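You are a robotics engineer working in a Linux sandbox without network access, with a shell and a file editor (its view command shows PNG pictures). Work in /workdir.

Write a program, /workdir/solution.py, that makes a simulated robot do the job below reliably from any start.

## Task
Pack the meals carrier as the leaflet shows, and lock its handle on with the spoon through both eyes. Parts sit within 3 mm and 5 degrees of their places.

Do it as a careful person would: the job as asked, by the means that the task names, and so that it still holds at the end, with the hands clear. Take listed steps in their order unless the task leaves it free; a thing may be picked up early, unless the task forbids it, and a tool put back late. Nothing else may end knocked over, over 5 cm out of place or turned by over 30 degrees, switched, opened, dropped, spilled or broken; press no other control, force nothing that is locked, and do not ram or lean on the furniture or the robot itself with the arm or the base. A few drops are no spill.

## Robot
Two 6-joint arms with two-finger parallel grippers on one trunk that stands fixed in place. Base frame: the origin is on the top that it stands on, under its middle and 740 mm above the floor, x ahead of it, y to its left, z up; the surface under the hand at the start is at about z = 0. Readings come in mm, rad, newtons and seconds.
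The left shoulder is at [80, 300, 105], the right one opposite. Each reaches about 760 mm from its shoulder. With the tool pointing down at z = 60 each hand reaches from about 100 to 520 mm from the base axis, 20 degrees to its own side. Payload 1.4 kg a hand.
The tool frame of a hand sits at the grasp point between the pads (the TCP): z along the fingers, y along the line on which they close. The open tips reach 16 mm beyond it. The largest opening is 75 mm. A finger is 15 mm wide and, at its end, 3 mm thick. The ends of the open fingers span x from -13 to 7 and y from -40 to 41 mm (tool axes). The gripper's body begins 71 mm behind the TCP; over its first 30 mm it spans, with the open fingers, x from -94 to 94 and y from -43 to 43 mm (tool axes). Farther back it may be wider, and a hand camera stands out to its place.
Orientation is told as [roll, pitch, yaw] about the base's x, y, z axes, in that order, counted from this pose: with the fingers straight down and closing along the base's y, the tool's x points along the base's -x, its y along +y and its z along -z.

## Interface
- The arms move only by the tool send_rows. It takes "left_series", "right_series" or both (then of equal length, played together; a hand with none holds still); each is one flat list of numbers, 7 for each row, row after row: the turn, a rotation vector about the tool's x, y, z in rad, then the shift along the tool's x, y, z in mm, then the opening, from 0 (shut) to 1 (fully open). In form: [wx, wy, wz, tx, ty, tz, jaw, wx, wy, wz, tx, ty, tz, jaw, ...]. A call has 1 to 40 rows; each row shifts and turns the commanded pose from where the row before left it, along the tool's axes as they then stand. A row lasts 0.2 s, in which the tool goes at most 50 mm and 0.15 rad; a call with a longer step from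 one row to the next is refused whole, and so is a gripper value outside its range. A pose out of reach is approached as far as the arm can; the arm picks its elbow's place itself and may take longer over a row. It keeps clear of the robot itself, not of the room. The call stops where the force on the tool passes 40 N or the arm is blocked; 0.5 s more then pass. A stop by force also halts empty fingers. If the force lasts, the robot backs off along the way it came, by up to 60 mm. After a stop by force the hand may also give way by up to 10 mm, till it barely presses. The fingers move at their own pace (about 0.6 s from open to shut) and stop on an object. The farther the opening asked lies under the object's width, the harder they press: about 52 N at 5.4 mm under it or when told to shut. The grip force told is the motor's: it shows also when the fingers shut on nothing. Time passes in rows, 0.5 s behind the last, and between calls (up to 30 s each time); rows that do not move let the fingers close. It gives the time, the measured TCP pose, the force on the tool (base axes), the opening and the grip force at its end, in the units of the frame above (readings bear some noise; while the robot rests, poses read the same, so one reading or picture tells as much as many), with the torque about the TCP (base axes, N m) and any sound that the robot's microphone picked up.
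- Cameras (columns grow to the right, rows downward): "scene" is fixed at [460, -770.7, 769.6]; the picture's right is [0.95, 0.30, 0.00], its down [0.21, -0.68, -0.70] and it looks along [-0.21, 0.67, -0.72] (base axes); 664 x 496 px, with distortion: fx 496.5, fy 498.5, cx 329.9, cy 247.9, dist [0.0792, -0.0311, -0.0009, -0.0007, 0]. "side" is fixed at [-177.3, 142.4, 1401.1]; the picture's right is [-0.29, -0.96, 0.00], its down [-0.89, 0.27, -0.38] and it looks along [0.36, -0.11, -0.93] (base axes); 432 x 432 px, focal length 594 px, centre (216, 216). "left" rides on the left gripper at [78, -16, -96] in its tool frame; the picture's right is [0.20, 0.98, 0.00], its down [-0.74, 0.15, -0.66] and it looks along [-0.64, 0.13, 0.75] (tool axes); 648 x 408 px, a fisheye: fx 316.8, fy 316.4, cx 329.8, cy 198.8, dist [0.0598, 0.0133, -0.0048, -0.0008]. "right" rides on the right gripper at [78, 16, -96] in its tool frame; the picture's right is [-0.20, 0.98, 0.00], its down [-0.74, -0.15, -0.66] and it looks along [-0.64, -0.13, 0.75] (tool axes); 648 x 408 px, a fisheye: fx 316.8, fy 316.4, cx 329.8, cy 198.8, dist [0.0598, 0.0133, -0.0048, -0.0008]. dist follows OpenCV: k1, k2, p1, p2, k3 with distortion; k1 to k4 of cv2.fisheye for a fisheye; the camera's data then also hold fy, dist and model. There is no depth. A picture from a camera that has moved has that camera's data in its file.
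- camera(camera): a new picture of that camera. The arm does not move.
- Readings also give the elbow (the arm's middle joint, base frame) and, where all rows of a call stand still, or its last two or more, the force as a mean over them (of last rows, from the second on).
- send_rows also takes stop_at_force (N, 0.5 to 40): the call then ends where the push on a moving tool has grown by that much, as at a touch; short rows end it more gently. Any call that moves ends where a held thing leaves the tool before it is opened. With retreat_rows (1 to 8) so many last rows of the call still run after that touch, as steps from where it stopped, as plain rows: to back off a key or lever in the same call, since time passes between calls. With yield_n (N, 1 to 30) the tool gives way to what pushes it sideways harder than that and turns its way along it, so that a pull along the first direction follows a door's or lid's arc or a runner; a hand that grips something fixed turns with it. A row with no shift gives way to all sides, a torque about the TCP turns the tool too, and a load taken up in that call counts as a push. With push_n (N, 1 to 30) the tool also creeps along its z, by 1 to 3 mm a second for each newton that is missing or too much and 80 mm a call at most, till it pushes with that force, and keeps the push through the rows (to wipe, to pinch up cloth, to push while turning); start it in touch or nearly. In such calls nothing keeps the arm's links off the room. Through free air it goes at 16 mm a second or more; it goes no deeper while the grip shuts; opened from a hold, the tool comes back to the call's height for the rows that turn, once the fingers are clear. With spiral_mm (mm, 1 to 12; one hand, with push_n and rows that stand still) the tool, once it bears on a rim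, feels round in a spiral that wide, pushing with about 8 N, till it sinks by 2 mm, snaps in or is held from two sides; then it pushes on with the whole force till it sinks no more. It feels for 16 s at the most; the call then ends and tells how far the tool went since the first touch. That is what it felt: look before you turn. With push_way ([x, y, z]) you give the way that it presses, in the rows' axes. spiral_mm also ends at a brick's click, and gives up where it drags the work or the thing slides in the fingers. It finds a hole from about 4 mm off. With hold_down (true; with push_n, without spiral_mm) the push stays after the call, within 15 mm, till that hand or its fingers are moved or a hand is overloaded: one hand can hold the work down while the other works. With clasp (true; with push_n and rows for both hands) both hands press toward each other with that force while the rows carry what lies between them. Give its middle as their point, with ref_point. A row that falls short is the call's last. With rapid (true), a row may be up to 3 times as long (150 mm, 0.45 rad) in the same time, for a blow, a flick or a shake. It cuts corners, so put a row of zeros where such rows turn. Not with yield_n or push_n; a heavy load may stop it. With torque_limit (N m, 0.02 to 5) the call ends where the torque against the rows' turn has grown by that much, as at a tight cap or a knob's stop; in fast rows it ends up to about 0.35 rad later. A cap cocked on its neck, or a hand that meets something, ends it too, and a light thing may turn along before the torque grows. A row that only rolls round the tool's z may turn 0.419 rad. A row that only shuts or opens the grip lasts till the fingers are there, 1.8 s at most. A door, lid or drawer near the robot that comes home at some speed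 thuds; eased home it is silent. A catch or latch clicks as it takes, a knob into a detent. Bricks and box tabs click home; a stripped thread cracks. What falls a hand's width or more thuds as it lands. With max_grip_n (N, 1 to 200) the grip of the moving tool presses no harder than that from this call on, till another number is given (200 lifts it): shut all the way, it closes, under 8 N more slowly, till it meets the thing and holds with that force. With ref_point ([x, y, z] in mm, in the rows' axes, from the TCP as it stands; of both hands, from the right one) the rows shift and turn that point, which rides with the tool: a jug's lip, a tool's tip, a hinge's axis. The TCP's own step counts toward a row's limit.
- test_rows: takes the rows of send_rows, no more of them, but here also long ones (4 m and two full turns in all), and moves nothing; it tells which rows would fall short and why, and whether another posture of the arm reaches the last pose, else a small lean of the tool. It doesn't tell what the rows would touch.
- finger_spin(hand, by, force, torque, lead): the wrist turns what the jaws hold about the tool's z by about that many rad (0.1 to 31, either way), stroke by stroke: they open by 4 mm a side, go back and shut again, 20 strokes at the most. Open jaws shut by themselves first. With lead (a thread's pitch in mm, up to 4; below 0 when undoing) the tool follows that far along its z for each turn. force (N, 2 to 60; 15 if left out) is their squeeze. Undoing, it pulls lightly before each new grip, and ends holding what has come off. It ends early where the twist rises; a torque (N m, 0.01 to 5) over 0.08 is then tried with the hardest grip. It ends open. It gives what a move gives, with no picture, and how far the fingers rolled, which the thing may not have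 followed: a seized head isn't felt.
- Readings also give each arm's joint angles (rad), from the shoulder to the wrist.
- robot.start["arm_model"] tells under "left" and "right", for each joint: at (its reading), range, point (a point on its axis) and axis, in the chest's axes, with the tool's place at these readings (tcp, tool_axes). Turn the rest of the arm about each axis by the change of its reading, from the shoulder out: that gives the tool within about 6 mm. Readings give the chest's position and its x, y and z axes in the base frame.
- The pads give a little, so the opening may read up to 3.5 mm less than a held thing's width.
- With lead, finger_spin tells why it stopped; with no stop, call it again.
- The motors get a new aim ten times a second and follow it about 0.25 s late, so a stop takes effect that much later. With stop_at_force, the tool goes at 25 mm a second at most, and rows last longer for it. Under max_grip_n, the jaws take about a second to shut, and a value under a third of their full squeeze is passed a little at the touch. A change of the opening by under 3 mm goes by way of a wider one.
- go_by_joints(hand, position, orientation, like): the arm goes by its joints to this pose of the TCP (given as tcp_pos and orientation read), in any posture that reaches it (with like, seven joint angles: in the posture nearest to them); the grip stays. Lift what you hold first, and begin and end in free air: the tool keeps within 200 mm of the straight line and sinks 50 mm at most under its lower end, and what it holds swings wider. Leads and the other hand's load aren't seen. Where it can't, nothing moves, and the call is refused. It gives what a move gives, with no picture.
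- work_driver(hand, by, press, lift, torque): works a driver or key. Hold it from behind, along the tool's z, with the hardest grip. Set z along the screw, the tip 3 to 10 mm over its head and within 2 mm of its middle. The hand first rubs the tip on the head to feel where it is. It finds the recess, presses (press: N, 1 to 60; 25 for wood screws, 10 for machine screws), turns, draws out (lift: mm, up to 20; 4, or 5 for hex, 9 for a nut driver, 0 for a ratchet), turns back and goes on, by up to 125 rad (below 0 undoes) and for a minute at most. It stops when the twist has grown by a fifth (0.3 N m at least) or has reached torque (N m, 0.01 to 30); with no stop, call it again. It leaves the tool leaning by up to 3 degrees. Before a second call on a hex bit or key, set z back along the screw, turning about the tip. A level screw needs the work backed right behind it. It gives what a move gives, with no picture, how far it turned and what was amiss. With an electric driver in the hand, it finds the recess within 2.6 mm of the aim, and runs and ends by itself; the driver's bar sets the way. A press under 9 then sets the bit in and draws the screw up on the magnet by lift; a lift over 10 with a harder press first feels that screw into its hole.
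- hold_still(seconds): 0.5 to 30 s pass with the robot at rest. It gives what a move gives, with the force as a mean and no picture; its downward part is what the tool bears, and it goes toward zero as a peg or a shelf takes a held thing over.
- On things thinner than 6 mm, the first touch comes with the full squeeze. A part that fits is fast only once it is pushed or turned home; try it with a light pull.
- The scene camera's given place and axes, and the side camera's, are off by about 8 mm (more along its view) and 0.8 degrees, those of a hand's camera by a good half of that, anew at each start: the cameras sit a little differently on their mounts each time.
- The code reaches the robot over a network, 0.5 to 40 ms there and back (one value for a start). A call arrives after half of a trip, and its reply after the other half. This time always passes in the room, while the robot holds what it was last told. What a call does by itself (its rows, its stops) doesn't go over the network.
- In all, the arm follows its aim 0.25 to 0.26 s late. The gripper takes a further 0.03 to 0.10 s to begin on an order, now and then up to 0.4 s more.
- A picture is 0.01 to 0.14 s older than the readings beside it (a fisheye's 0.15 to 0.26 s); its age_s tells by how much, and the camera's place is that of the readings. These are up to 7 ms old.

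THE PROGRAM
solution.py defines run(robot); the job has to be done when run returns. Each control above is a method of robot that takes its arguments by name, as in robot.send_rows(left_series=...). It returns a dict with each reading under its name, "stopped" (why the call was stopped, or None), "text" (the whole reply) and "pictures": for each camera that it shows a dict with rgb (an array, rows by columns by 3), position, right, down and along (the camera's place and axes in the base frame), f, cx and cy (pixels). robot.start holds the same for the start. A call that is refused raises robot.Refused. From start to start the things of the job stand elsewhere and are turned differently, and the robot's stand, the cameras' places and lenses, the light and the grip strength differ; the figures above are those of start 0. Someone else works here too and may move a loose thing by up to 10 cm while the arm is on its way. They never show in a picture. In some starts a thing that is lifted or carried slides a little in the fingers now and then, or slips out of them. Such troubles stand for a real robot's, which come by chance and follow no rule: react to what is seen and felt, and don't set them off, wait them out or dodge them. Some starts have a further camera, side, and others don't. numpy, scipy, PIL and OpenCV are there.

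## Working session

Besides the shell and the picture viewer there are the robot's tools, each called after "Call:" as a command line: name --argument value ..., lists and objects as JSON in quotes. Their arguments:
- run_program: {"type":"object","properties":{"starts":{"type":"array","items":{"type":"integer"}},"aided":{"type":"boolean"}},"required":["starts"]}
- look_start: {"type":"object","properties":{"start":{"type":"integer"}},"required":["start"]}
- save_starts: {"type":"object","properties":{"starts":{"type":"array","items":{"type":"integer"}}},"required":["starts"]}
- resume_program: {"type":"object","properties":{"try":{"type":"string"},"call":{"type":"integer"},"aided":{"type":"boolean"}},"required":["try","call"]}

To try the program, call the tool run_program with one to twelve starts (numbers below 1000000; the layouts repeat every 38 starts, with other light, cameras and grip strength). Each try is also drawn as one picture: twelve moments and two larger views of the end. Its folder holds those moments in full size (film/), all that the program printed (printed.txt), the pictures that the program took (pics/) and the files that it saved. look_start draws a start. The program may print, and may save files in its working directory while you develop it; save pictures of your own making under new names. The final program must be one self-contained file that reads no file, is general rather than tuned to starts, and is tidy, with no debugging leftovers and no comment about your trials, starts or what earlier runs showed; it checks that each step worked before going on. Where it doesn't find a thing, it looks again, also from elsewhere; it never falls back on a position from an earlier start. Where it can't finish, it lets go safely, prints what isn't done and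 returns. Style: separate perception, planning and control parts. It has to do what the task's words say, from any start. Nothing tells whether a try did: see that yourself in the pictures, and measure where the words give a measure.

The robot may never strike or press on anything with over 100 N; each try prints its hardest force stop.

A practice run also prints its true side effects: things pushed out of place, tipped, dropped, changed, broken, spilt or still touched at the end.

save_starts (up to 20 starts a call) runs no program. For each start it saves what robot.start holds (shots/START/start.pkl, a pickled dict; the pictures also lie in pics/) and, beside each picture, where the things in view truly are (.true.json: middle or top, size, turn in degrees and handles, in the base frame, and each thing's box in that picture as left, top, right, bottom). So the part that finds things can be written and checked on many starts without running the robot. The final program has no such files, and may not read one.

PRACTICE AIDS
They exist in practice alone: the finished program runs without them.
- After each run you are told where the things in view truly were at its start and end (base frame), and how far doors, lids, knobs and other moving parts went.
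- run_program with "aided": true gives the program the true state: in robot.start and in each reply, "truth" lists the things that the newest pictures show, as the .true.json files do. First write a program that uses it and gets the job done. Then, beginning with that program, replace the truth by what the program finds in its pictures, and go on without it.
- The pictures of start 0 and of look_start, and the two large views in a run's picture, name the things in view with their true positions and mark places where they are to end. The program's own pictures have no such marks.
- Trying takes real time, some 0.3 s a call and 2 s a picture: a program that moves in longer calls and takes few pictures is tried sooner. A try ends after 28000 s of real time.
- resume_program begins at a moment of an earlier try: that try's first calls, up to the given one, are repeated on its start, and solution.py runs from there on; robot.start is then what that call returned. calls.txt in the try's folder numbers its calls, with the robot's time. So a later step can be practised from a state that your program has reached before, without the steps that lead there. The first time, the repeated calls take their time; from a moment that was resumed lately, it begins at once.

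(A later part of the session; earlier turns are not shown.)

```bash
cd /workdir && cat src/30_* src/40_*
```

```text
# =============================================================================
# Perception: pictures and the fit of a shape to their edges
# =============================================================================

EDGE_BINS = 12
GLOW = 0.7  # pixels by which a bright face overlaps a black one


class Picture:
    """One camera image, with its lens and its edge maps."""

    def __init__(self, data):
        self.rgb = np.ascontiguousarray(data["rgb"])
        self.height, self.width = self.rgb.shape[:2]
        self.focal = np.array([data["f"], data.get("fy", data["f"])])
        self.centre = np.array([data["cx"], data["cy"]]) - 0.5
        self.dist = data.get("dist")
        self.fisheye = data.get("model") == "fisheye"
        axes = np.array([data["right"], data["down"], data["along"]], float).T
        left, _, right = np.linalg.svd(axes)
        self.told_pose = pose(left @ right, data["position"])
        mix = np.array([[0.33, 0.34, 0.33], [-1.0, 1.3, -0.3], [0.4, 0.3, -0.7]], np.float32)
        self.tones = cv2.transform(self.rgb.astype(np.float32), mix)
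        self._distances = None

    def project(self, points):
        """Pixels of points given in the camera's axes."""
        xy, z = points[..., :2], points[..., 2:]
        if self.fisheye:
            r = np.maximum(np.linalg.norm(xy, axis=-1, keepdims=True), 1e-9)
            angle = np.minimum(np.arctan2(r, z), 1.7)
            a, (k1, k2, k3, k4) = angle**2, self.dist[:4]
            xy = xy / r * angle * (1 + a * (k1 + a * (k2 + a * (k3 + a * k4))))
        else:
            xy = np.clip(xy / np.maximum(z, 1.0), -1.2, 1.2)
            if self.dist is not None:
                k1, k2, p1, p2, k3 = self.dist
                x, y = xy[..., 0], xy[..., 1]
                a = x * x + y * y
                k = 1 + a * (k1 + a * (k2 + a * k3))
                xy = np.stack([x * k + 2 * p1 * x * y + p2 * (a + 2 * x * x),
                               y * k + 2 * p2 * x * y + p1 * (a + 2 * y * y)], -1)
        return xy * self.focal + self.centre

    def contains(self, pixels, border=4):
        u, v = pixels[..., 0], pixels[..., 1]
        return (u > border) & (u < self.width - 1 - border) & (v > border) & (v < self.height - 1 - border)

    def sample(self, image, pixels):
        return cv2.remap(image, pixels.astype(np.float32), None, cv2.INTER_LINEAR,
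                         borderMode=cv2.BORDER_REPLICATE)

    def colours(self, points):
        return self.sample(self.rgb, self.project(points)[None])[0].astype(float)

    @property
    def distances(self):
        """For each edge direction, the distance of every pixel to the nearest such edge."""
        if self._distances is None:
            smooth = cv2.GaussianBlur(self.tones, (0, 0), 1.0)
            gain = 100 / (cv2.GaussianBlur(self.tones[..., 0], (0, 0), 3) + 25)
            gx, gy = cv2.Sobel(smooth, -1, 1, 0), cv2.Sobel(smooth, -1, 0, 1)
            xx, yy, xy = (gx * gx).sum(2), (gy * gy).sum(2), (gx * gy).sum(2)
            angle, size = 0.5 * np.arctan2(2 * xy, xx - yy), np.sqrt(xx + yy) * gain
            edges = cv2.Canny((size * np.cos(angle)).astype(np.int16), (size * np.sin(angle)).astype(np.int16),
                              18, 34, L2gradient=True) > 0
            self._distances = np.array([
                cv2.distanceTransform(
                    (~(edges & (np.abs(wrap(angle - k * np.pi / EDGE_BINS, np.pi)) < 0.33))).astype(np.uint8),
                    cv2.DIST_L2, 3)
                for k in range(EDGE_BINS)])
        return self._distances

    def edge_distance(self, pixels, normals):
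        bins = np.rint(np.arctan2(normals[..., 1], normals[..., 0]) / np.pi * EDGE_BINS).astype(int) % EDGE_BINS
        u = np.clip(pixels[..., 0] + 0.5, 0, self.width - 1).astype(int)
        v = np.clip(pixels[..., 1] + 0.5, 0, self.height - 1).astype(int)
        return np.where(self.contains(pixels, 0), self.distances[bins, v, u], 99.0)

    def edges_across(self, pixels, normals, spread):
        """Offset along each normal of the most likely edge, its strength and its signed contrast."""
        offsets = np.arange(-7, 7.01, 0.5)
        along = normals[:, ::-1] * (1, -1)
        grid = pixels[:, None] + offsets[:, None] * normals[:, None]
        profile = sum(self.sample(self.tones, grid + k * along[:, None]) for k in (-2, -1, 0, 1, 2)) / 5
        level = profile[..., 0]
        slope = np.linalg.norm(profile[:, 2:] - profile[:, :-2], axis=2)
        slope = (slope[:, :-2] + 2 * slope[:, 1:-1] + slope[:, 2:]) / 4
        before, here, after = slope[:, :-2], slope[:, 1:-1], slope[:, 2:]
        peak = (here > before) & (here >= after)
        place = offsets[3:-3] + 0.25 * (after - before) / np.maximum(2 * here - before - after, 1e-6) * peak
        strength = here * 100 / (level.mean(1, keepdims=True) + 25)
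        merit = np.where(peak, np.log(np.clip(strength - 2.0, 1e-3, 25)) - 0.5 * (place / spread) ** 2, -1e9)
        rows, best = np.arange(len(pixels)), merit.argmax(1)
        low, high = level[rows, best + 1], level[rows, best + 5]
        return place[rows, best], strength[rows, best] * peak[rows, best], (high - low) / (high + low + 10)


class Outline:
    """A shape's edge points as one picture shows them, with their change under a twist of the shape."""

    def __init__(self, picture, seen_pose, points, tangents):
        R, inside = seen_pose[:3, :3], apply(seen_pose, points)
        self.pixels = picture.project(inside)
        by_shift = np.stack([picture.project(inside + 0.01 * R[:, k]) - self.pixels for k in range(3)], -1) * 100
        self.flow = np.concatenate([by_shift, np.cross(points[:, None], by_shift)], -1)
        self.normals = unit(np.einsum("nij,nj->ni", by_shift, tangents))[:, ::-1] * (1, -1)
        self.across = np.einsum("ni,nij->nj", self.normals, self.flow)


class Fit:
    """A shape matched to a picture's edges, starting from a Gaussian belief about its pose."""

    def __init__(self, picture, expected, covariance, visible_edges, rng):
        self.picture, self.expected, self.visible_edges = picture, expected, visible_edges
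        values, vectors = np.linalg.eigh(covariance)
        self.root = vectors * np.sqrt(np.maximum(values, 1e-14))
        self.support, self.merit, self.count = 0.0, -np.inf, 0
        self.points, self.tangents = visible_edges(expected)
        if len(self.points) >= 16:
            for start in self._coarse_starts(rng):
                self._refine(start)

    def _pose_at(self, z):
        return self.expected @ exp_twist(self.root @ z)

    def _coarse_starts(self, rng):
        """Promising poses, in units of the belief's spread, by an annealed random search."""
        stride = max(1, len(self.points) // 90)
        points, tangents = self.points[::stride], self.tangents[::stride]

        def search(mean, root, count):
            outline = Outline(self.picture, self._pose_at(mean), points, tangents)
            flow = outline.flow @ self.root
            reach = np.sqrt(np.mean(np.sum((flow @ root) ** 2, axis=(1, 2))))
            steps = rng.standard_normal((count, 6)) @ root.T
            pixels = outline.pixels + (steps @ flow.reshape(-1, 6).T).reshape(count, -1, 2)
            distance = self.picture.edge_distance(pixels, outline.normals)
            score = np.maximum(0, 1 - distance / np.clip(0.4 * reach, 2.5, 9)).mean(1)
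            return mean + steps[np.argsort(0.004 * np.sum((mean + steps) ** 2, 1) - score)], flow, reach

        starts = [np.zeros(6)]
        if search(starts[0], np.eye(6), 1)[2] < 1.2:
            return starts
        ranked, flow, reach = search(starts[0], 1.3 * np.eye(6), 3000)
        for _ in range(3):
            mean, root = ranked[0], 0.45 * np.eye(6)
            apart = np.linalg.norm((ranked - mean) @ flow.reshape(-1, 6).T, axis=1) / np.sqrt(len(flow))
            ranked = ranked[apart > 0.4 * reach]
            for _ in range(5):
                elite, _, left = search(mean, root, 300)
                mean = elite[:12].mean(0)
                root = np.linalg.cholesky(np.cov(elite[:24].T) + 0.12 * root @ root.T)
                if left < 2.0:
                    break
            starts.append(mean)
        return starts

    def _refine(self, z):
        """Robust Gauss-Newton steps; the result is kept if it is the best so far."""
        points, tangents = self.visible_edges(self._pose_at(z)) if z.any() else (self.points, self.tangents)
        if len(points) < 16:
            return
        glow = GLOW
        share = min(1.0, 30 / len(points)) / 0.35**2
        for spread in (2.0, 1.5, 1.1, 0.9, 0.8, 0.7):
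            outline = Outline(self.picture, self._pose_at(z), points, tangents)
            offset, strength, contrast = self.picture.edges_across(outline.pixels, outline.normals, spread)
            trust = np.clip((strength - 2.0) / 5.0, 0, 1)
            weight = share * trust * np.maximum(0, 1 - ((offset + glow * contrast) / (2 * spread)) ** 2) ** 2
            # Bright faces look a little larger than they are: that glow is a seventh unknown.
            J = np.c_[outline.across @ self.root, -contrast]
            target = offset + J[:, :6] @ z
            prior = np.diag([1, 1, 1, 1, 1, 1, 6.0])
            solution = np.linalg.solve(J.T * weight @ J + prior, J.T * weight @ target + prior[6] * GLOW)
            z, glow = solution[:6], solution[6]
        residual = target - J @ solution
        hits = np.clip(strength - 2.0, 0, 1.5) / 1.5 * np.exp(-0.5 * (residual / 0.7) ** 2)
        support = hits.sum() / max(len(points), 0.8 * len(self.points))
        merit = support - 0.004 * z @ z
        if merit > self.merit:
            J = np.c_[outline.across, -contrast]
            A, b = J.T * weight @ J, J.T * weight @ target
            A[6, 6] += prior[6, 6]
            b[6] += prior[6, 6] * GLOW
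            self.information = A[:6, :6] - np.outer(A[:6, 6], A[6, :6]) / A[6, 6]
            self.pull = b[:6] - A[:6, 6] * b[6] / A[6, 6]
            self.support, self.merit, self.count = support, merit, len(points)
            self.surprise, self.pose = np.linalg.norm(z), self._pose_at(z)
            self.dbg = (points, outline, offset, residual, weight / share, contrast, glow, hits)  # DEV


# =============================================================================
# Perception: one Kalman filter over the arms' errors, the cameras and the parts
# =============================================================================

LINK_MASSES = ((0.15, (0, 0, 0)), (1.47, (0, 0, 130)), (0.98, (-54, 0, 121)),
               (0.47, (0, 0, 60)), (0.40, (0, 0, 36)), (0.70, (0, 0, 80)))
# A joint is off its reading by an offset, by flex and play under its load, and by slack that comes and goes.
ERROR_MEAN = 1e-3 * np.array([[0] * 6, [0, 0.45, 0.45, 3, 3, 3], [0, 0, 0, 1.8, 1.8, 0], [0] * 6]).ravel()
SLACK = 1e-3 * np.array([2, 2.2, 2.2, 4, 4, 4])
ERROR_SPREAD = np.r_[1e-3 * np.array([6, 6, 12, 45, 45, 45, 0, 0.5, 0.5, 3, 3, 0, 0, 1, 1, 1.5, 1.5, 0]), SLACK]
MOUNT_SPREAD = (2.7, 2.7, 4.8, 0.005, 0.005, 0.005)
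FIT_NOISE = np.diag(np.square([0.15, 0.15, 0.2, 0.002, 0.002, 0.001]))

# The bounds of free travel, and by how much more an arm may be off while it is not gauged.
Room = namedtuple("Room", "right left far slop")
UNSEEN_ROOM = Room(right=-430, left=430, far=550, slop=20)


def on_table(shift_spread, turn_spread=0.0):
    """The spread of something that can only slide and turn on its support."""
    return shift_spread, shift_spread, 0.0, 0.0, 0.0, turn_spread


def error_terms(hand, q):
    """The matrix that turns an arm's error parameters into joint angles."""
    links, twists, torque = link_poses(hand, q), joint_twists(hand, q), np.zeros(6)
    for k, (mass, centre) in enumerate(LINK_MASSES):
        weight = -9.81 * mass * UP
        torque[:k + 1] += (np.r_[weight, np.cross(apply(links[k], centre), weight)] @ twists)[:k + 1] / 1000
    return np.hstack([np.eye(6), np.diag(torque), np.diag(np.tanh(torque / 0.05)), np.eye(6)])


class Belief:
    """A tree of uncertain poses with their joint covariance. The root, None, is the table."""

    def __init__(self, readings):
        self.parent, self.local, self.slot = {}, {}, {}
        self.covariance = np.zeros((0, 0))
        self.errors = {hand: ERROR_MEAN.copy() for hand in HANDS}
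        self.joints = {hand: q for hand, (q, _) in readings.items()}
        self.gap, self.terms = {}, {}
        self.room = UNSEEN_ROOM
        for hand in HANDS:
            self.parent.update({hand + " base": None, hand: hand + " base", hand + " camera": hand})
            self.local.update({hand + " base": pose(), hand + " camera": camera_mount(hand)})
        self.doubt_all()
        self.track(readings)

    def doubt_all(self):
        """Keep the estimates, but trust them no more than before the first picture."""
        for name in self.things:
            self._reset(name, on_table(5, 0.03 if SHAPES[name].symmetry else 0))
        for hand in HANDS:
            base = hand + " base"
            self._reset(base, (3, 3, 3, 0.005, 0.005, 0.005))
            self._reset(hand, ERROR_SPREAD)
            self._reset(hand + " camera", MOUNT_SPREAD)
            # An arm is zeroed in the middle of its work space: there the offsets hardly displace the tool.
            middle = np.array([400, 300 * SIDE[hand], 110.0])
            twists = joint_twists(hand, solve_joints(hand, pose(FINGERS_DOWN, middle)))
            rows = np.zeros((6, len(self.covariance)))
            rows[:, self.slot[base]] = adjoint(pose(p=middle))
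            rows[:3, self.slot[hand][:6]] = -(adjoint(pose(p=-middle)) @ twists)[:3]
            self._substitute(self.slot[base], rows)

    def _reset(self, name, spread):
        if name not in self.slot:
            self.slot[name] = len(self.covariance) + np.arange(len(spread))
            self.covariance = np.pad(self.covariance, (0, len(spread)))
        self.covariance[self.slot[name]] = self.covariance[:, self.slot[name]] = 0
        self.loosen(name, spread)

    def _substitute(self, slot, rows):
        change = np.eye(len(self.covariance))
        change[slot] = rows
        self.covariance = change @ self.covariance @ change.T

    def put(self, name, local, spread, parent=None):
        """Forget what was known of a thing and believe it here, in its parent's axes."""
        self.parent[name], self.local[name] = parent, local
        self._reset(name, spread)

    def forget(self, name):
        """Count a thing as missing; its last pose on the table stays as a hint."""
        if name in self.things:
            self.local[name] = self.pose(name)
            del self.parent[name]

    def loosen(self, name, spread, about=None):
        """Admit that a thing may have moved, turning about its origin or another of its points."""
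        noise = np.diag(np.square(spread))
        if about is not None:
            noise = adjoint(pose(p=about)) @ noise @ adjoint(pose(p=about)).T
        self.covariance[np.ix_(self.slot[name], self.slot[name])] += noise

    def attach(self, name, parent):
        """From now on the thing moves with another parent."""
        self.local[name], rows = self.relation(parent, name)
        self.parent[name] = parent
        self._substitute(self.slot[name], rows)

    def stand(self, name, height):
        """Take it that a thing stands upright at this height in its parent's axes."""
        T, H = self.relation(self.parent[name], name)
        information = np.diag([0, 0, 1e2, 1e6, 1e6, 0])
        self.absorb(H, information, information @ log_pose(inverse(T) @ upright(T, height)), 0)

    def track(self, readings):
        """Take new joint and jaw readings; motion renews the joints' slack."""
        for hand, (q, gap) in readings.items():
            moved = np.abs(q - self.joints[hand])
            kept, slack = np.exp(-moved / 0.15 - moved.max() / 0.6), self.slot[hand][-6:]
            self.errors[hand][-6:] *= kept
            self.covariance[slack] *= kept[:, None]
            self.covariance[:, slack] *= kept
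            self.covariance[slack, slack] += (1 - kept**2) * SLACK**2
            self.joints[hand], self.gap[hand], self.terms[hand] = q, gap, error_terms(hand, q)

    def open_room(self):
        """Once all is found, the work place reaches about an arm's length to each side of the parts' middle."""
        ys = np.array([self.pose(name)[1, 3] for name in PARTS])
        self.room = Room(right=min(UNSEEN_ROOM.right, ys.mean() - 615, ys.min() - 80),
                         left=max(UNSEEN_ROOM.left, ys.mean() + 540, ys.max() + 80), far=740, slop=0)

    def imagine(self, **joints):
        """A copy to plan with, in which the named arms have other postures."""
        other = copy.copy(self)
        other.parent, other.local, other.gap = dict(self.parent), dict(self.local), dict(self.gap)
        other.joints = {**self.joints, **joints}
        return other

    def with_thing(self, name, local, parent=None):
        """A copy to plan with, in which a thing is elsewhere."""
        other = self.imagine()
        other.parent[name], other.local[name] = parent, local
        return other

    @property
    def readings(self):
        return {hand: (self.joints[hand], self.gap[hand]) for hand in HANDS}

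    @property
    def things(self):
        return [name for name in SHAPES if self.parent.get(name, name) in (None, *self.parent)]

    @property
    def missing(self):
        return [name for name in SHAPES if name not in self.parent]

    def held_by(self, hand):
        return next((name for name in self.things if self.parent[name] == hand), None)

    def bias(self, hand):
        return self.terms[hand] @ self.errors[hand]

    def links(self, hand, q):
        """True poses of the links and the tool when the joints read q."""
        return [self.local[hand + " base"] @ T for T in link_poses(hand, q + self.bias(hand))]

    def joints_for(self, hand, tool):
        """The joint readings at which the tool truly has this pose, or None."""
        q = solve_joints(hand, inverse(self.local[hand + " base"]) @ tool)
        return None if q is None else q - self.bias(hand)

    def pose(self, name):
        if name is None:
            return pose()
        if name in HANDS:
            return self.links(name, self.joints[name])[-1]
        return self.pose(self.parent[name]) @ self.local[name]

    def _jacobian(self, name):
        J = np.zeros((6, len(self.covariance)))
        while name is not None:
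            if name in HANDS:
                twists = joint_twists(name, self.joints[name] + self.bias(name))
                J[:, self.slot[name]] = adjoint(self.local[name + " base"]) @ twists @ self.terms[name]
            else:
                J[:, self.slot[name]] = adjoint(self.pose(name))
            name = self.parent[name]
        return J

    def relation(self, viewer, name):
        """A thing's pose in the viewer's axes, and how the state's errors twist it in its own."""
        T = self.pose(name)
        return inverse(self.pose(viewer)) @ T, adjoint(inverse(T)) @ (self._jacobian(name) - self._jacobian(viewer))

    def absorb(self, H, information, pull, noise=FIT_NOISE):
        """Update by evidence about the twist H x, given in information form."""
        cross = self.covariance @ H.T
        gain = cross @ np.linalg.inv(np.eye(6) + information @ (H @ cross + noise))
        step = gain @ pull
        self.covariance -= gain @ information @ cross.T
        self.covariance = (self.covariance + self.covariance.T) / 2
        for name, slot in self.slot.items():
            if name in HANDS:
                self.errors[name] += step[slot]
            else:
                self.local[name] = self.local[name] @ exp_twist(step[slot])
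```

```bash
cd /workdir && cat src/42_* src/44_*
```

```text
# =============================================================================
# Perception: what a hand camera's picture adds to the belief
# =============================================================================

View = namedtuple("View", "hand picture readings")
GOOD_SUPPORT, LEAST_POINTS = 0.5, 24
RNG = np.random.default_rng(0)


def in_view(belief, hand, picture, points, but=()):
    """Which points, given in a hand camera's axes, its picture shows; the things named hide none."""
    camera = belief.pose(hand + " camera")
    world, eye = apply(camera, points), camera[:3, 3]
    shown = picture.contains(picture.project(points)) & (points[:, 2] > 10) & ~MAST.hides(world, eye)
    for arm in HANDS:
        links = belief.links(arm, belief.joints[arm])
        to_tool = inverse(links[-1])
        shown &= ~gripper_hides(apply(to_tool, world), apply(to_tool, eye), belief.gap[arm])
        shown &= ~balls_hide(link_balls(links), world, eye)
        if arm != hand:
            shown &= ~balls_hide(palm_balls(arm, links[-1]), world, eye)
    for name in belief.things:
        if name not in but:
            to_thing = inverse(belief.pose(name))
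            shown[shown] = ~SHAPES[name].hides(apply(to_thing, world[shown]), apply(to_thing, eye))
    return shown


def visible_edges(belief, hand, picture, name, seen_pose):
    shape = SHAPES[name]
    shown = in_view(belief, hand, picture, apply(seen_pose, shape.points), [name])
    shown &= ~shape.hides(shape.points, inverse(seen_pose)[:3, 3])
    return shape.points[shown], shape.tangents[shown]


def match(belief, view, name):
    """Fit a thing to a picture within the belief's spread."""
    expected, H = belief.relation(view.hand + " camera", name)
    fit = Fit(view.picture, expected, H @ belief.covariance @ H.T + FIT_NOISE,
              lambda seen_pose: visible_edges(belief, view.hand, view.picture, name, seen_pose), RNG)
    return fit, H


def admit_disturbance(belief, name, size=1.0):
    """Allow for a slide in the fingers, a shift in the frame or a nudge on the table."""
    turn = 0.1 if SHAPES[name].symmetry else 0
    if belief.parent[name] in HANDS:
        belief.loosen(name, size * np.array([3, 3, 3, 0.08, 0.08, 0.05]), about=inverse(belief.local[name])[:3, 3])
    elif belief.parent[name] == "frame":
        belief.loosen(name, size * np.array([4, 4, 4, 0.07, 0.07, turn]))
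    else:
        belief.loosen(name, size * np.array(on_table(6, turn)))


def explain(belief, views, name, disturbance):
    """Fit a thing to views in turn, allowing for a disturbance: the mean support, the fits and the belief after them."""
    trial, fits = copy.deepcopy(belief), []
    admit_disturbance(trial, name, disturbance)
    for view in views:
        fit, H = match(trial, view, name)
        fit.dev = (trial.imagine(), view, name, fit, disturbance)  # DEV
        if len(fit.points) >= LEAST_POINTS:
            fits.append(fit)
            if fit.support > GOOD_SUPPORT:
                trial.absorb(H, fit.information, fit.pull)
    return sum(fit.support * len(fit.points) for fit in fits) / max(1, sum(len(fit.points) for fit in fits)), fits, trial


def observe(belief, views, name):
    """Update the belief by a thing's edges in views of one moment: True if seen, False if missing, None if they can't tell."""
    support, fits, after = explain(belief, views, name, 0)
    for size, enough in ((1.0, 0.88 if belief.parent[name] in HANDS else 0.75), (2.5, 0.66)):
        if fits and support < enough:
            wider = max((explain(belief, order, name, size) for order in itertools.permutations(views)), key=lambda e: e[0])
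            chance_gain = max(0.08 if belief.parent[name] else 0.14, 12 / sum(len(fit.points) for fit in fits))
            if wider[0] > max(support + chance_gain, GOOD_SUPPORT + 0.1):
                support, fits, after = wider
    [DEV.fit(*fit.dev) for fit in fits]  # DEV
    if any(fit.support > GOOD_SUPPORT for fit in fits):
        vars(belief).update(vars(after))
        return True
    plain = [len(fit.points) > 0.35 * len(SHAPES[name].points) and np.linalg.norm(fit.expected[:3, 3]) < 500 for fit in fits]
    return False if any(plain) else None


def observe_fingers(belief, view):
    """The wide open fingers show how the camera sits on its hand."""
    if view.readings[view.hand][1] < FULL_GAP - 1:
        return
    expected, H = belief.relation(view.hand + " camera", view.hand)
    noise = np.diag(np.square([0.4, 0.2, 0.4, 0.002, 0.002, 0.002]))
    fit = Fit(view.picture, expected, H @ belief.covariance @ H.T + noise, lambda _: finger_edges(), RNG)
    if fit.support > 0.7:
        belief.absorb(H, fit.information, fit.pull, noise)
# =============================================================================
# Perception: finding things on the table
# =============================================================================

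CELL = 3.0
TABLE_CORNERS = np.array([(30.0, -690.0), (790.0, 790.0)])
# Redness and yellowness of what a thing holds or is made of, and how far above its foot that is seen.
TINTS = {"dal tin": (0.11, 0.27, 23), "curry tin": (0.33, 0.1, 22), "cup": (0.33, 0.06, 24),
         "rice tin": (0.01, 0.03, 25), "empty tin": (0, 0.02, 25), "lid": (0, 0.02, 8), "frame": (0, 0.02, 5)}
SEARCH_ORDER = ("dal tin", "curry tin", "cup", "leaflet", "handle", "spoon", "rest", "frame", "lid", "empty tin", "rice tin")
SURE, LIKELY = 0.72, 0.55  # merits of a find


def grid(corners, cell, height=0.0):
    xs, ys = (np.arange(low, high, cell) for low, high in corners.T)
    return np.stack(np.meshgrid(xs, ys, [height], indexing="ij"), -1)[:, :, 0]


def table_in_view(belief, hand, picture, places):
    """Which places of a grid a picture shows, were there no parts on the table."""
    points = apply(inverse(belief.pose(hand + " camera")), places).reshape(-1, 3)
    shown = in_view(belief, hand, picture, points, set(SHAPES) - {"leaflet"})
    return shown.reshape(places.shape[:2]).astype(np.float32)


def tint_match(rgb, name):
    red, green, blue = np.moveaxis(rgb.astype(np.float32), -1, 0)
    total, (redness, yellowness, _) = red + green + blue + 15, TINTS[name]
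    miss = np.hypot((red - green) / total - redness, (green - blue) / total - yellowness)
    return np.exp(-0.5 * (miss / (0.05 + 0.2 * np.hypot(redness, yellowness))) ** 2)


class Overlay:
    """A picture laid over a grid on the table, to try a shape at every place at once."""

    def __init__(self, belief, view, corners):
        belief.track(view.readings)
        self.picture, self.to_camera = view.picture, inverse(belief.pose(view.hand + " camera"))
        self.places = grid(corners, CELL)
        shown = table_in_view(belief, view.hand, view.picture, self.places[1::3, 1::3] + 20 * UP)
        self.shown = cv2.resize(shown, self.places.shape[1::-1])
        self.levels, self.maps = {}, {}

    def _level(self, z):
        """The pixels of the grid at a height, and their change along x, y and z."""
        if z not in self.levels:
            here, above = (self.picture.project(apply(self.to_camera, self.places + height * UP)).astype(np.float32)
                           for height in (z, z + CELL))
            self.levels[z] = here, np.stack([*np.gradient(here, axis=(0, 1)), above - here])
        return self.levels[z]

    def _edges(self, z, tangent):
        """Where an edge of this direction stands out from its surroundings."""
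        heading = round(np.arctan2(tangent[1], tangent[0]) / np.pi * EDGE_BINS) if abs(tangent[2]) < 0.99 else 0
        key = z, round(tangent[2], 1), heading % (2 * EDGE_BINS if tangent[2] else EDGE_BINS)
        if key not in self.maps:
            pixels, slopes = self._level(z)
            normals = np.tensordot(tangent.astype(np.float32), slopes, 1)[..., ::-1] * np.float32([1, -1])
            near = np.maximum(0, 1 - self.picture.edge_distance(pixels, normals).astype(np.float32) / 4.5)
            self.maps[key] = near - cv2.blur(near, (15, 15))
        return self.maps[key]

    def guesses(self, name, stances, allowed):
        """The two places where the thing fits best, each as score and pose."""
        shape = SHAPES[name]
        chosen = np.linspace(0, len(shape.points) - 1, 48).astype(int)
        best, stance_at = np.full(self.shown.shape, -1, np.float32), np.zeros(self.shown.shape, int)
        for k, stance in enumerate(stances):
            total = np.zeros_like(best)
            for point, tangent in zip(apply(stance, shape.points[chosen]), shape.tangents[chosen] @ stance[:3, :3].T):
                cells = np.rint(point[:2] / CELL).astype(int)
                source, target = (tuple(slice(max(0, c), max(0, n + c)) for c, n in zip(sign * cells, total.shape))
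                                  for sign in (1, -1))
                total[target] += self._edges(round(point[2]), tangent)[source]
            stance_at[total > best] = k
            best = np.maximum(best, total)
        window = (int(shape.radius / CELL) | 1,) * 2
        score = best / len(chosen) * np.minimum(1, 1.6 * cv2.blur(self.shown, window)) * allowed(self.places)
        if name in TINTS:
            colours = self.picture.sample(self.picture.rgb, self._level(TINTS[name][2])[0])
            score *= 0.2 + cv2.blur(tint_match(colours, name), window)
        for _ in range(2):
            cell = np.unravel_index(score.argmax(), score.shape)
            yield score[cell], pose(p=self.places[cell]) @ stances[stance_at[cell]]
            score[np.linalg.norm(self.places - self.places[cell], axis=-1) < 30] = 0


def stances(name):
    """The ways a thing may stand at one place. The leaflet faces the robot."""
    shape = SHAPES[name]
    low, high = (-2.1, -1.05) if name == "leaflet" else (0, shape.symmetry + 1e-6)
    return [pose(rot_z(yaw)) for yaw in np.arange(low, high, 6 / shape.radius)]


def looks_right(belief, views, name):
    """Whether a thing has its colour, and a pale tin its filling."""
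    if name not in TINTS or name in belief.parent.values():
        return True
    tints, signs = [], []
    for view in views:
        belief.track(view.readings)
        picture, seen_pose = view.picture, belief.relation(view.hand + " camera", name)[0]

        def shown(edges):
            return edges[in_view(belief, view.hand, picture, apply(seen_pose, edges[:, :3]), [name])
                         & ~SHAPES[name].solids[0].hides(edges[:, :3], inverse(seen_pose)[:3, 3])]

        face, floor = shown(circle(0.6 * SHAPES[name].radius, TINTS[name][2], 24)), shown(circle(TIN_BORE, 2.5, 36))
        floor = floor[(unit(floor[:, :3] - inverse(seen_pose)[:3, 3]) * unit(floor[:, :3])).sum(1) > 0.16]
        if len(face):
            tints += list(tint_match(picture.colours(apply(seen_pose, face[:, :3])), name))
        if len(floor):
            signs += list(bareness(picture, seen_pose, floor))
    DEV.looks(name, tints, signs)  # DEV
    if name in ("rice tin", "empty tin") and (len(signs) < 6 or (np.median(signs) > 0) != (name == "empty tin")):
        return False
    return len(tints) >= 8 and np.mean(tints) > 0.3


def bareness(picture, seen_pose, floor):
    """Positive where a tin shows its floor's sharp edge, negative where bright rice hides the lower wall."""
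    outline = Outline(picture, seen_pose, floor[:, :3], floor[:, 3:])
    offset, strength, _ = picture.edges_across(outline.pixels, outline.normals, 0.8)
    lower, upper = (picture.colours(apply(seen_pose, floor[:, :3] + height * UP)).sum(1) + 15 for height in (8, 27))
    return np.minimum(strength * (np.abs(offset) < 1.5), 12) / 6 - 1 - 6 * np.log(lower / upper)


def weigh(belief, views, name, guess):
    """Try a guess from the first view against all of them: its merit, and the belief that it leads to."""
    trial, showing, seen, expected = copy.deepcopy(belief), [], 0.0, 0.0
    trial.put(name, guess, on_table(25, 0.08 if SHAPES[name].symmetry else 0))
    for view in views:
        trial.track(view.readings)
        fit, H = match(trial, view, name)
        share = len(fit.points) / len(SHAPES[name].points)
        if share > 0.15 and fit.support > GOOD_SUPPORT:
            trial.absorb(H, fit.information, fit.pull)
            showing.append(view)
        if not showing:
            return 0.0, None
        share *= min(1.0, 450 / np.linalg.norm(fit.expected[:3, 3])) ** 2
        seen, expected = seen + share * fit.support, expected + share
    return seen / (expected + 0.12) * looks_right(trial, showing, name), trial


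def find(belief, views, name, corners, most):
    """Search some views for a missing thing on the table, and believe in it if a place has enough merit."""
    scene = copy.deepcopy(belief)

    def allowed(places):
        others = [other for other in scene.things if other in TINTS and scene.parent[other] is None]
        return np.all([np.linalg.norm(places - scene.pose(other)[:3, 3], axis=-1) > SHAPES[other].radius + 10
                       for other in others], axis=0)

    guesses = [(score, guess, view) for view in views
               for score, guess in Overlay(scene, view, corners).guesses(name, stances(name), allowed)]
    guesses.sort(key=lambda entry: -entry[0])
    best, tried = None, []
    for score, guess, view in guesses:
        if len(tried) < 6 and most < SURE and score > 0.08 and sum(gap_between(guess, T)[0] < 25 for T in tried) < 2:
            tried.append(guess)
            merit, trial = weigh(scene, sorted(views, key=lambda other: (other is not view, other.hand != view.hand)), name, guess)
            DEV.guess(name, score, guess, merit)  # DEV
            if merit > most:
                best, most = trial, merit
    if best:
        best.track(belief.readings)
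        vars(belief).update(vars(best))


def find_missing(belief, views, corners, merits=(SURE, LIKELY)):
    """Sure finds come first: they gauge the arms, and no look-alike can take their places."""
    for merit, name in itertools.product(merits, SEARCH_ORDER):
        if name in belief.missing:
            find(belief, views, name, corners, merit)


def gauge(belief, views):
    """The first finds were linearised far from the truth: weigh all their evidence anew."""
    readings, verdicts = belief.readings, {}
    belief.doubt_all()
    for view in views:
        belief.track(view.readings)
        observe_fingers(belief, view)
        for name in SEARCH_ORDER:
            seen = observe(belief, [view], name) if name in belief.things else None
            verdicts[name] = verdicts.get(name) if seen is None else seen
    belief.track(readings)
    for name, seen in verdicts.items():
        if not seen:
            belief.forget(name)
```

```bash
cd /workdir && cat src/50_* src/52_*
```

```text
# =============================================================================
# Planning: free space and paths
# =============================================================================

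HOME = np.array([0, -0.3, 1.3, 1.3, np.pi / 2, 0])
TRAVEL_MARGIN = 18.0
OUT_OF_RANGE = 40.0
LEAST_JOINT_MARGIN = 0.02


class Setback(Exception):
    """A step did not work out."""


def ball_gaps(these, those):
    """For each of these balls, the gap to the nearest of those."""
    return (cdist(these[:, :3], those[:, :3]) - those[:, 3]).min(1) - these[:, 3]


class Space:
    """The room that one arm, with what it holds, has to move in."""

    def __init__(self, belief, hand):
        self.belief, self.hand, self.load = belief, hand, belief.held_by(hand)
        things = [(name, SHAPES[name], belief.pose(name)) for name in belief.things if name != self.load]
        things.append(("mast", MAST, pose()))
        self.obstacles = [(name, shape, inverse(T)) for name, shape, T in things]
        self.footprints = np.array([(*T[:2, 3], shape.radius) for _, shape, T in things])
        self.others = np.vstack(self.balls(belief.joints[OTHER[hand]], OTHER[hand]))
        self.floor = (STRAP_TOP if "frame" in belief.missing else 50) + belief.room.slop  # of free travel

    def balls(self, q, hand):
        links = self.belief.links(hand, q)
        return finger_balls(links[-1], self.belief.gap[hand]), palm_balls(hand, links[-1]), link_balls(links)

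    def keep_off(self, postures):
        """Also stay clear of the other arm in these postures, and of its load."""
        other, load = OTHER[self.hand], self.belief.held_by(OTHER[self.hand])
        for q in postures:
            self.others = np.vstack([self.others, *self.balls(q, other), self._load_balls(q, other, load)])

    def _load_balls(self, q, hand, load):
        if load is None:
            return np.zeros((0, 4))
        points = SHAPES[load].points[::2]
        balls = np.c_[points, np.full(len(points), 3.0)]
        return moved_balls(self.belief.links(hand, q)[-1] @ self.belief.local[load], np.vstack([balls, (0, 0, 3, 3)]))

    def gaps(self, q, touching=None):
        """The gap to each bound and obstacle. At close work the load is left out and the fingers may touch what is named."""
        fingers, palm, links = self.balls(q, self.hand)
        hand = np.vstack([fingers, palm, self._load_balls(q, self.hand, self.load if touching is None else None)])
        balls, room = np.vstack([hand, links[4:]]), self.belief.room
        x, y, _, radius = balls.T
        bounds = [(hand[:, 2] - hand[:, 3]).min() - (self.floor if touching is None else -12),
                  (y - radius).min() - room.right, room.left - (y + radius).max(), room.far - (x + radius).max()]
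        gaps = np.full(len(self.obstacles) + 2, OUT_OF_RANGE)
        gaps[-2:] = ball_gaps(balls, self.others).min() - 15, ball_gaps(hand, links[:12]).min() - 5
        near = cdist(self.footprints[:, :2], balls[:, :2]) - radius < self.footprints[:, 2:] + OUT_OF_RANGE
        for k in np.flatnonzero(near.any(1)):
            name, shape, to_shape = self.obstacles[k]
            near[k, :len(fingers)] &= name not in (touching or ())
            gaps[k] = (shape.distance(apply(to_shape, balls[near[k], :3])) - radius[near[k]]).min(initial=OUT_OF_RANGE)
        return np.concatenate([bounds, gaps - room.slop])

    def roomy(self, q):
        return joint_margin(q) > 0.08 and self.gaps(q).min() > TRAVEL_MARGIN

    def levelled(self, q):
        """The nearest posture in which the load is upright."""
        if self.load is None:
            return q
        hold = self.belief.local[self.load]
        T = self.belief.links(self.hand, q)[-1] @ hold
        level = rot(unit(np.cross(T[:3, 2], UP)) * tilt_of(T)) @ T[:3, :3]
        return self.belief.joints_for(self.hand, pose(level, T[:3, 3]) @ inverse(hold))

    def way_up(self):
        """Postures that take the gripper's body straight up to the height of free travel, the wrist kept as it is."""
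        postures = [self.belief.joints[self.hand]]
        while self.gaps(postures[-1])[0] < TRAVEL_MARGIN and postures[-1][2] > 0.6 and len(postures) < 40:
            body = apply(tool_pose(self.hand, postures[-1]), (-20, 0, -90))
            rates = (adjoint(pose(p=-body)) @ joint_twists(self.hand, postures[-1]))[:3, :3]
            postures.append(postures[-1] + np.r_[np.linalg.solve(rates, 8 * UP), 0, 0, 0])
        return postures

    def _stretch(self, a, b, free):
        postures = []
        for t in np.linspace(0, 1, int(np.max(np.abs(b - a) / (0.04, 0.04, 0.05, 0.08, 0.08, 0.1))) + 2)[1:]:
            postures.append(self.levelled(a + t * (b - a)))
            if not free(postures[-1]):
                return None
        return postures

    def path(self, goal):
        """Closely spaced postures from the present one to the goal, by two random trees if need be."""
        start = self.belief.joints[self.hand]
        ends = [(q, self.gaps(q)) for q in (start, goal)]
        least = min(0.03, joint_margin(start) - 0.005)

        def free(q):
            # Near the ends an obstacle may be as close as it is there.
            margins = np.min([gaps - 1.5 + 40 * np.abs(q - end).max() for end, gaps in ends], 0) if q is not None else 0
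            return joint_margin(q) > least and (self.gaps(q) > np.minimum(margins, TRAVEL_MARGIN)).all()

        trees = ([[start]], [[goal]])
        corners = [start, goal] if self._stretch(start, goal, free) else None
        for count in range(600):
            if corners:
                return self._shortened(corners, free)
            via = self._via(start, goal, min(1.0, 0.15 + count / 80))
            if free(via):
                reached = []
                for tree in trees:
                    nearest = min(tree, key=lambda branch: np.abs(branch[-1] - via) @ (3, 3, 3, 1, 1, 1))
                    for branch in (tree[0],) if nearest is tree[0] else (tree[0], nearest):
                        if self._stretch(branch[-1], via, free):
                            tree.append(branch + [via])
                            reached.append(branch)
                            break
                if len(reached) == 2:
                    corners = reached[0] + [via] + reached[1][::-1]
        raise Setback(f"no free path for the {self.hand} arm")

    def _via(self, start, goal, spread):
        """A random posture between two others, mostly higher than they are."""
        q = start + RNG.uniform(0.5 - spread / 2, 0.5 + spread / 2) * (goal - start)
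        q = q + spread * RNG.normal(size=6) * (0.35, 0.3, 0.3, 0.2, 0.2, 0.7)
        if self.load is None:
            q[1:5] += RNG.uniform(0, spread) * (HOME - q)[1:5]
            return q
        q = self.belief.joints_for(self.hand, shift(z=RNG.uniform(0, 150 * spread)) @ self.belief.links(self.hand, q)[-1])
        return None if q is None else self.levelled(q)

    def _shortened(self, corners, free):
        postures, k = [], 0
        while k < len(corners) - 1:
            for far in range(len(corners) - 1, k, -1):
                stretch = self._stretch(corners[k], corners[far], free if far > k + 1 else lambda q: q is not None)
                if stretch:
                    break
            else:
                raise Setback(f"no free path for the {self.hand} arm")
            postures, k = postures + stretch, far
        return postures[:-1] + [corners[-1]]

    def way_cost(self, tools, touching, worst=np.inf):
        """How awkward it is to go straight through these tool poses; infinite if it can't be done."""
        between = (T for a, b in zip(tools, tools[1:]) for T in straight(a, b, 26)[:-1])
        cramp = tight = 0.0
        for batch in (tools, between):
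            postures = []
            for tool in batch:
                q = self.belief.joints_for(self.hand, tool)
                margin = joint_margin(q)
                if margin < LEAST_JOINT_MARGIN:
                    return np.inf
                cramp = max(cramp, np.interp(margin, (0, 0.06, 0.2), (7, 1.4, 0)) + 0.2 * q[5] ** 2 + 4 * max(0, q[1] - 0.6))
                postures.append(q)
            for q in postures[::-1]:
                gap = self.gaps(q, touching).min() if cramp + tight < worst else 0
                if gap < 0.5:
                    return np.inf
                tight = max(tight, np.interp(gap, (0, 4, 12, 22), (7, 2.7, 0.8, 0)))
        return cramp + tight

    def best_way(self, ways, grip, touching, least=np.inf):
        """Of several ways for a part, each a list of its poses, the least awkward one and its cost."""
        best = None
        for extra, way in ways:
            cost = extra + self.way_cost([T @ grip for T in way], touching, least - extra)
            if cost < least:
                best, least = way, cost
        return best, least


def coverage(belief, hand, picture, places):
    """How well a hand's camera would show a thing at each place of a grid."""
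    eye = belief.pose(hand + " camera")[:3, 3]
    whole = np.clip(2.5 * cv2.blur(table_in_view(belief, hand, picture, places), (5, 5)) - 1.5, 0, 1) ** 2
    return whole * np.minimum(1.5, 400 * eye[2] / np.sum((places - eye) ** 2, -1))


def lookout(space, picture, places, covered):
    """A free posture from which a hand's camera adds most to the cover of the places within reach."""
    reach = np.min([np.linalg.norm(places - arm_base(hand), axis=-1) for hand in HANDS], 0)
    weights = np.interp(reach, (450, 650), (1, 0.05))
    best, least = HOME, np.inf
    for count in range(2000):
        q, spread = (HOME, 1.0) if count < 1500 else (best, 0.2)
        q = q + spread * RNG.uniform(-1, 1, 6) * (1.2, 0.7, 0.7, 0.3, 1.1, 2.0)
        if abs(q[4] - np.pi / 2) < 1.15 and space.roomy(q):
            cover = coverage(space.belief.imagine(**{space.hand: q}), space.hand, picture, places)
            lack = np.sum(weights / (0.4 + covered + cover))
            if lack < least:
                best, least = q, lack
    return best


def viewpoints(space, point, distance, elevation, count):
    """Random free postures from which a hand's camera has a point in the clear part of its picture."""
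    belief, hand, found = space.belief, space.hand, []
    for _ in range(12000):
        back = rot_z(RNG.uniform(0, 2 * np.pi)) @ rot_y(-RNG.uniform(*elevation))
        axes = back @ rot_y(-np.pi / 2) @ rot_z(RNG.uniform(0, 2 * np.pi))
        camera = pose(axes @ rot_y(RNG.uniform(-0.6, 0.6)) @ rot_x(-RNG.uniform(0.1, 0.35)),
                      point + back[:, 0] * RNG.uniform(*distance))
        q = belief.joints_for(hand, camera @ inverse(belief.local[hand + " camera"]))
        if space.roomy(q) and abs(q[4] - np.pi / 2) < 1.1:
            found.append(q)
        if len(found) == count:
            break
    return found


def sharpness(belief, hand, picture, names, point):
    """The information that a hand camera's picture would give on how things lie to each other at a point."""
    covariance = 0.2**2 * np.eye(3)
    for name in names:
        T = belief.pose(name)
        seen_pose = inverse(belief.pose(hand + " camera")) @ T
        points, tangents = visible_edges(belief, hand, picture, name, seen_pose)
        information = np.diag(np.array([4, 4, 4, 0.02, 0.02, 0.02]) ** -2.0)
        if len(points) > LEAST_POINTS + 4:
            across = Outline(picture, seen_pose, points, tangents).across
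            information += across.T @ across * 12 / (len(points) + 60)
        lever = T[:3, :3] @ adjoint(pose(p=-apply(inverse(T), point)))[:3]
        covariance += lever @ np.linalg.solve(information, lever.T)
    return np.linalg.inv(covariance)


def watching_postures(space, picture, names, point):
    """Free postures, the best first, for a second view of how things lie to each other at a point."""
    belief, hand = space.belief, space.hand
    first_view = sharpness(belief, OTHER[hand], picture, names, point)

    def blur(q):
        information = 0.3 * first_view + sharpness(belief.imagine(**{hand: q}), hand, picture, names, point)
        return np.trace(np.linalg.inv(information)) * (1 + 0.15 * np.abs(q - belief.joints[hand]).max())

    return sorted(viewpoints(space, point, (140, 300), (0.3, 1.25), 90), key=blur)
# =============================================================================
# Planning: how each part is gripped, and its way into the frame
# =============================================================================

# grip: the tool's pose in the part's axes; width: of what the pads hold; opening: while they come down on it.
Grasp = namedtuple("Grasp", "grip width opening cost")
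Pick = namedtuple("Pick", "hand grasp way cost")
Transfer = namedtuple("Transfer", "pick delivery cost")
# Coming from start, a point of the moving thing has to be within the tolerance at pose before it goes on to beyond.
Gate = namedtuple("Gate", "start pose beyond point tolerance")
PAD_MIDDLE = np.array([-3.0, 0.0, 6.0])
CARRY_HEIGHT = 78.0
PRESS = 1.5  # how far a part is sent beyond what it is to stand on
SEAT_HEIGHT = {"rice tin": 5.0, "dal tin": 47.0, "curry tin": 89.0, "empty tin": 131.0, "cup": 136.0,
               "lid": 173.0, "handle": 197.0, "spoon": (EYE_BOTTOM + EYE_TOP - SPOON_BOTTOM - SPOON_TOP) / 2}
STANDS_ON = {"dal tin": "rice tin", "curry tin": "dal tin", "empty tin": "curry tin", "cup": "empty tin", "lid": "empty tin"}
SPOON_PLAY = (EYE_TOP - EYE_BOTTOM - SPOON_TOP + SPOON_BOTTOM) / 2
SPOON_SEAT = 19.0  # how far the spoon's middle stays from the carrier's axis


def grip_pose(x, y, tip_height, heading, lean, bank):
    """A tool pose that leans forward along its heading and banks to its side."""
    upright = rot_y(-lean) @ FINGERS_DOWN
    height = tip_height + 16 * np.cos(lean) + 7 * abs(np.sin(lean)) + (upright @ PAD_MIDDLE)[2]
    return pose(rot_z(heading) @ rot_x(bank) @ upright, (x, y, height)) @ shift(*-PAD_MIDDLE)


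def grasp_family(spots, width, opening, leans=range(4, 53, 8), banks=(0,), lean_cost=4.0, bank_cost=1.0, cost=0.0):
    angles = np.radians(list(itertools.product(leans, banks)))
    family = [Grasp(grip_pose(*spot, lean, bank), width, opening, cost + lean_cost * (lean - 0.33) ** 2 + bank_cost * bank**2)
              for spot in spots for lean, bank in angles]
    return sorted(family, key=lambda grasp: grasp.cost)


# Tins are pinched at the rim, the frame at an upright, the lid at its knob, the spoon at its bowl.
GRASPS = {
    **dict.fromkeys(TINS, grasp_family([(0, y, 28, 0) for y in (50.8, -50.8)], 3, 30)),
    "frame": (grasp_family([(58.6, 0, 186, np.pi / 2), (58.6, 0, 186, -np.pi / 2)], 3, 34, range(-50, 81, 10), lean_cost=0.5)
              + grasp_family([(58.6, 0, 186, 0), (58.6, 0, 186, np.pi)], 20, 50, range(0, 61, 10), lean_cost=0.5, cost=1)),
    "cup": grasp_family([(0, 0, 11, 0)], 47.6, 70),
    "lid": grasp_family([(0, 0, 10, 0)], 36, 60),
    "handle": grasp_family([(0, 0, 39, np.pi / 2)], 16, 44, banks=range(-36, 37, 12)),
    "spoon": grasp_family([(SPOON_BOWL, 0, 14, np.pi)], 29, 52, banks=(-7, 0, 7), bank_cost=30),
}


def turns(name):
    """The turns about its axis that leave a part as it is."""
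    return [pose(rot_z(a)) for a in np.arange(0, 2 * np.pi - 0.01, SHAPES[name].symmetry or np.radians(10))]


def table_ways(name, place):
    """Ways straight down to a place on the table."""
    heights = ((0, CARRY_HEIGHT), (0.7, 48)) if name == "frame" else ((0, CARRY_HEIGHT),)
    options = [(0, turn) for turn in turns(name)]
    if name == "spoon":
        options += [(4 * abs(askew), pose(rot_z(askew), (SPOON_BOWL, 0, 0)) @ shift(-SPOON_BOWL))
                    for askew in (-0.12, 0.12, -0.24, 0.24, -0.36, 0.36)]
    return [(cost + extra, [shift(z=height) @ place @ turn, place @ turn])
            for cost, turn in options for extra, height in heights]


def seat_of(belief, name):
    """A part's seat in the frame's axes: midway between the axis and the middle of the tin that bears it."""
    below = STANDS_ON.get(name)
    middle = belief.local[below][:2, 3] / 2 if belief.parent.get(below) == "frame" else (0, 0)
    return shift(SPOON_SEAT, 0, SEAT_HEIGHT[name]) if name == "spoon" else shift(*middle, SEAT_HEIGHT[name])


def way_in(name, frame, end, grip):
    """The way to a pose in the frame: the spoon along the eyes, tins between the uprights, the rest from above."""
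    if name == "spoon":
        stops = [end @ shift(STRAP_OUTSIDE + 20 - SPOON_TIP - abs(end[0, 3]))]
    elif name in TINS:
        above = shift(z=max(34, CARRY_HEIGHT - end[2, 3])) @ end
        stops = [shift(y=100 * np.sign((end @ grip)[1, 3])) @ above, above]
    else:
        stops = [shift(z=max(16, STRAP_TOP + 16 - end[2, 3])) @ end]
    return [frame @ T for T in stops + [end]]


def delivery_ways(belief, name, grip, place):
    """Ways to a place on the table, or to the part's seat if there is no place."""
    if place is not None:
        return table_ways(name, place)
    frame, seat = belief.pose("frame"), seat_of(belief, name)
    ends = [turn @ seat for turn in turns("frame")] if name == "spoon" else [seat @ turn for turn in turns(name)]
    return [(0, way_in(name, frame, end, grip)) for end in ends]


def gate_before(end, way, before, tolerance, past=0.0, point=(0, 0, 0)):
    """A gate on a straight way, so far before its end. The way goes on so far past the end, or with None stops at the gate."""
    start, at, beyond = (None if far is None else pose(p=way * far) @ end for far in (-before - 14, -before, past))
    return Gate(start, at, beyond, np.array(point, float), np.array(tolerance))


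def gate_error(gate, T):
    """How far a pose is from meeting a gate, as a share of what may be."""
    way, miss = unit((gate.pose - gate.start)[:3, 3]), apply(T, gate.point) - apply(gate.pose, gate.point)
    DEV.gate(miss, gap_between(T, gate.pose)[1])  # DEV
    return max(np.linalg.norm((miss - miss @ way * way) / gate.tolerance), abs(miss @ way) / 2.5,
               gap_between(T, gate.pose)[1] / (0.02 + 0.01 * gate.tolerance.min()))


def passages(name, stops, base):
    """The gates on a part's way to the table or into the frame, in groups that one viewpoint can watch."""
    end = stops[-1]
    if base is None:
        return [[gate_before(end, -UP, 8, 3.0, PRESS)]]
    if name == "spoon":
        way, tip, eye = -end[:3, 0], (SPOON_TIP, 0, SPOON_TOP), (2.0, 2.0, 1.0)
        near, far = (x + 4 - SPOON_TIP - SPOON_SEAT for x in (STRAP_OUTSIDE, -STRAP_INSIDE))
        return [[gate_before(end, way, near, eye, 21 - near, tip)], [gate_before(end, way, far, eye, 0, tip)]]
    if name in TINS:
        between = gate_before(stops[1], unit((stops[1] - stops[0])[:3, 3]), 36, 2.2)
        return [[between, gate_before(end, -UP, 8, 1.0, PRESS)]]
    over_straps = STRAP_TOP + 3 - end[2, 3]
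    if name == "lid":
        return [[gate_before(end, -UP, over_straps, 1.8, -36), gate_before(end, -UP, 7, 1.0, PRESS)]]
    return [[gate_before(end, -UP, over_straps if name == "handle" else 3, 0.9, PRESS)]]


def seat_error(belief, name):
    """How far a part in the frame is from its seat, on the axis and on the tin that bears it, as a share of what may be."""
    T, below = belief.local[name], STANDS_ON.get(name)
    middles = [(0, 0), belief.local[below][:2, 3]] if below else [(SPOON_SEAT * np.sign(T[0, 0]) * (name == "spoon"), 0)]
    rise = T[2, 3] - SEAT_HEIGHT[name] + SPOON_PLAY * (name == "spoon")
    aside = np.linalg.norm(T[:2, 3] - np.array(middles), axis=1).max()
    turn = wrap(yaw_of(T), np.pi) if SHAPES[name].symmetry else 0
    return max(aside / 3, abs(rise) / 2.5, tilt_of(T) / (0.085 if name == "cup" else 0.045), abs(turn) / 0.085)


def plan_picks(belief, name):
    """The best way to a part for each hand and grasp that can take it, the least awkward first."""
    picks = []
    for hand, grasp in itertools.product(HANDS, GRASPS[name]):
        scene = belief.imagine(**{OTHER[hand]: HOME})
        scene.gap[hand] = opening_for(belief, name, grasp)
        if belief.parent[name] == "frame":
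            ways = [(0, way_in(name, belief.pose("frame"), belief.local[name] @ turn, grasp.grip)) for turn in turns(name)]
        else:
            ways = table_ways(name, belief.pose(name))
        way, cost = Space(scene, hand).best_way(ways, grasp.grip, [name])
        if way:
            picks.append(Pick(hand, grasp, way, cost + grasp.cost))
    return sorted(picks, key=lambda pick: pick.cost)


def leeway(name):
    """By how much the fingers open to let go of a part. Inside its tin the cup leaves little room."""
    return 9 if name == "cup" else 18


def opening_for(belief, name, grasp):
    return grasp.width + leeway(name) if belief.parent[name] == "frame" else grasp.opening


def after_pick(belief, name, pick):
    """The space of the hand that has lifted a part."""
    q = belief.joints_for(pick.hand, pick.way[0] @ pick.grasp.grip)
    scene = belief.imagine(**{pick.hand: q, OTHER[pick.hand]: HOME}).with_thing(name, inverse(pick.grasp.grip), pick.hand)
    scene.gap[pick.hand] = pick.grasp.width + leeway(name)
    return Space(scene, pick.hand)


def plan_transfer(belief, name, place=None, picks=None):
    """The pick and the delivery that best bring a part to a place on the table, or else to its seat."""
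    best = Transfer(None, None, np.inf)
    for pick in plan_picks(belief, name) if picks is None else picks:
        if pick.cost < best.cost:
            ways = delivery_ways(belief, name, pick.grasp.grip, place)
            way, cost = after_pick(belief, name, pick).best_way(ways, pick.grasp.grip, [], best.cost - pick.cost)
            if way:
                best = Transfer(pick, way, pick.cost + cost)
    return best


def plan_whole_transfer(belief, name, place):
    """As plan_transfer, but also making sure of a path between the pick and the delivery."""
    picks = plan_picks(belief, name)
    for _ in range(5):
        pick, delivery, _ = transfer = plan_transfer(belief, name, place, picks)
        if pick is None:
            break
        try:
            after_pick(belief, name, pick).path(belief.joints_for(pick.hand, delivery[0] @ pick.grasp.grip))
            return transfer
        except Setback:
            tool = pick.way[-1] @ pick.grasp.grip
            picks = [other for other in picks
                     if other.hand != pick.hand or gap_between(other.way[-1] @ other.grasp.grip, tool)[1] > 0.3]
    raise Setback(f"no hand can bring the {name} to its place")


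def plan_delivery(belief, name, place):
    """The best way, and its cost, for a part as it now sits in the fingers."""
    hand, grip = belief.parent[name], inverse(belief.local[name])
    scene = belief.imagine(**{OTHER[hand]: HOME})
    scene.gap[hand] += leeway(name)
    return Space(scene, hand).best_way(delivery_ways(belief, name, grip, place), grip, [])
```

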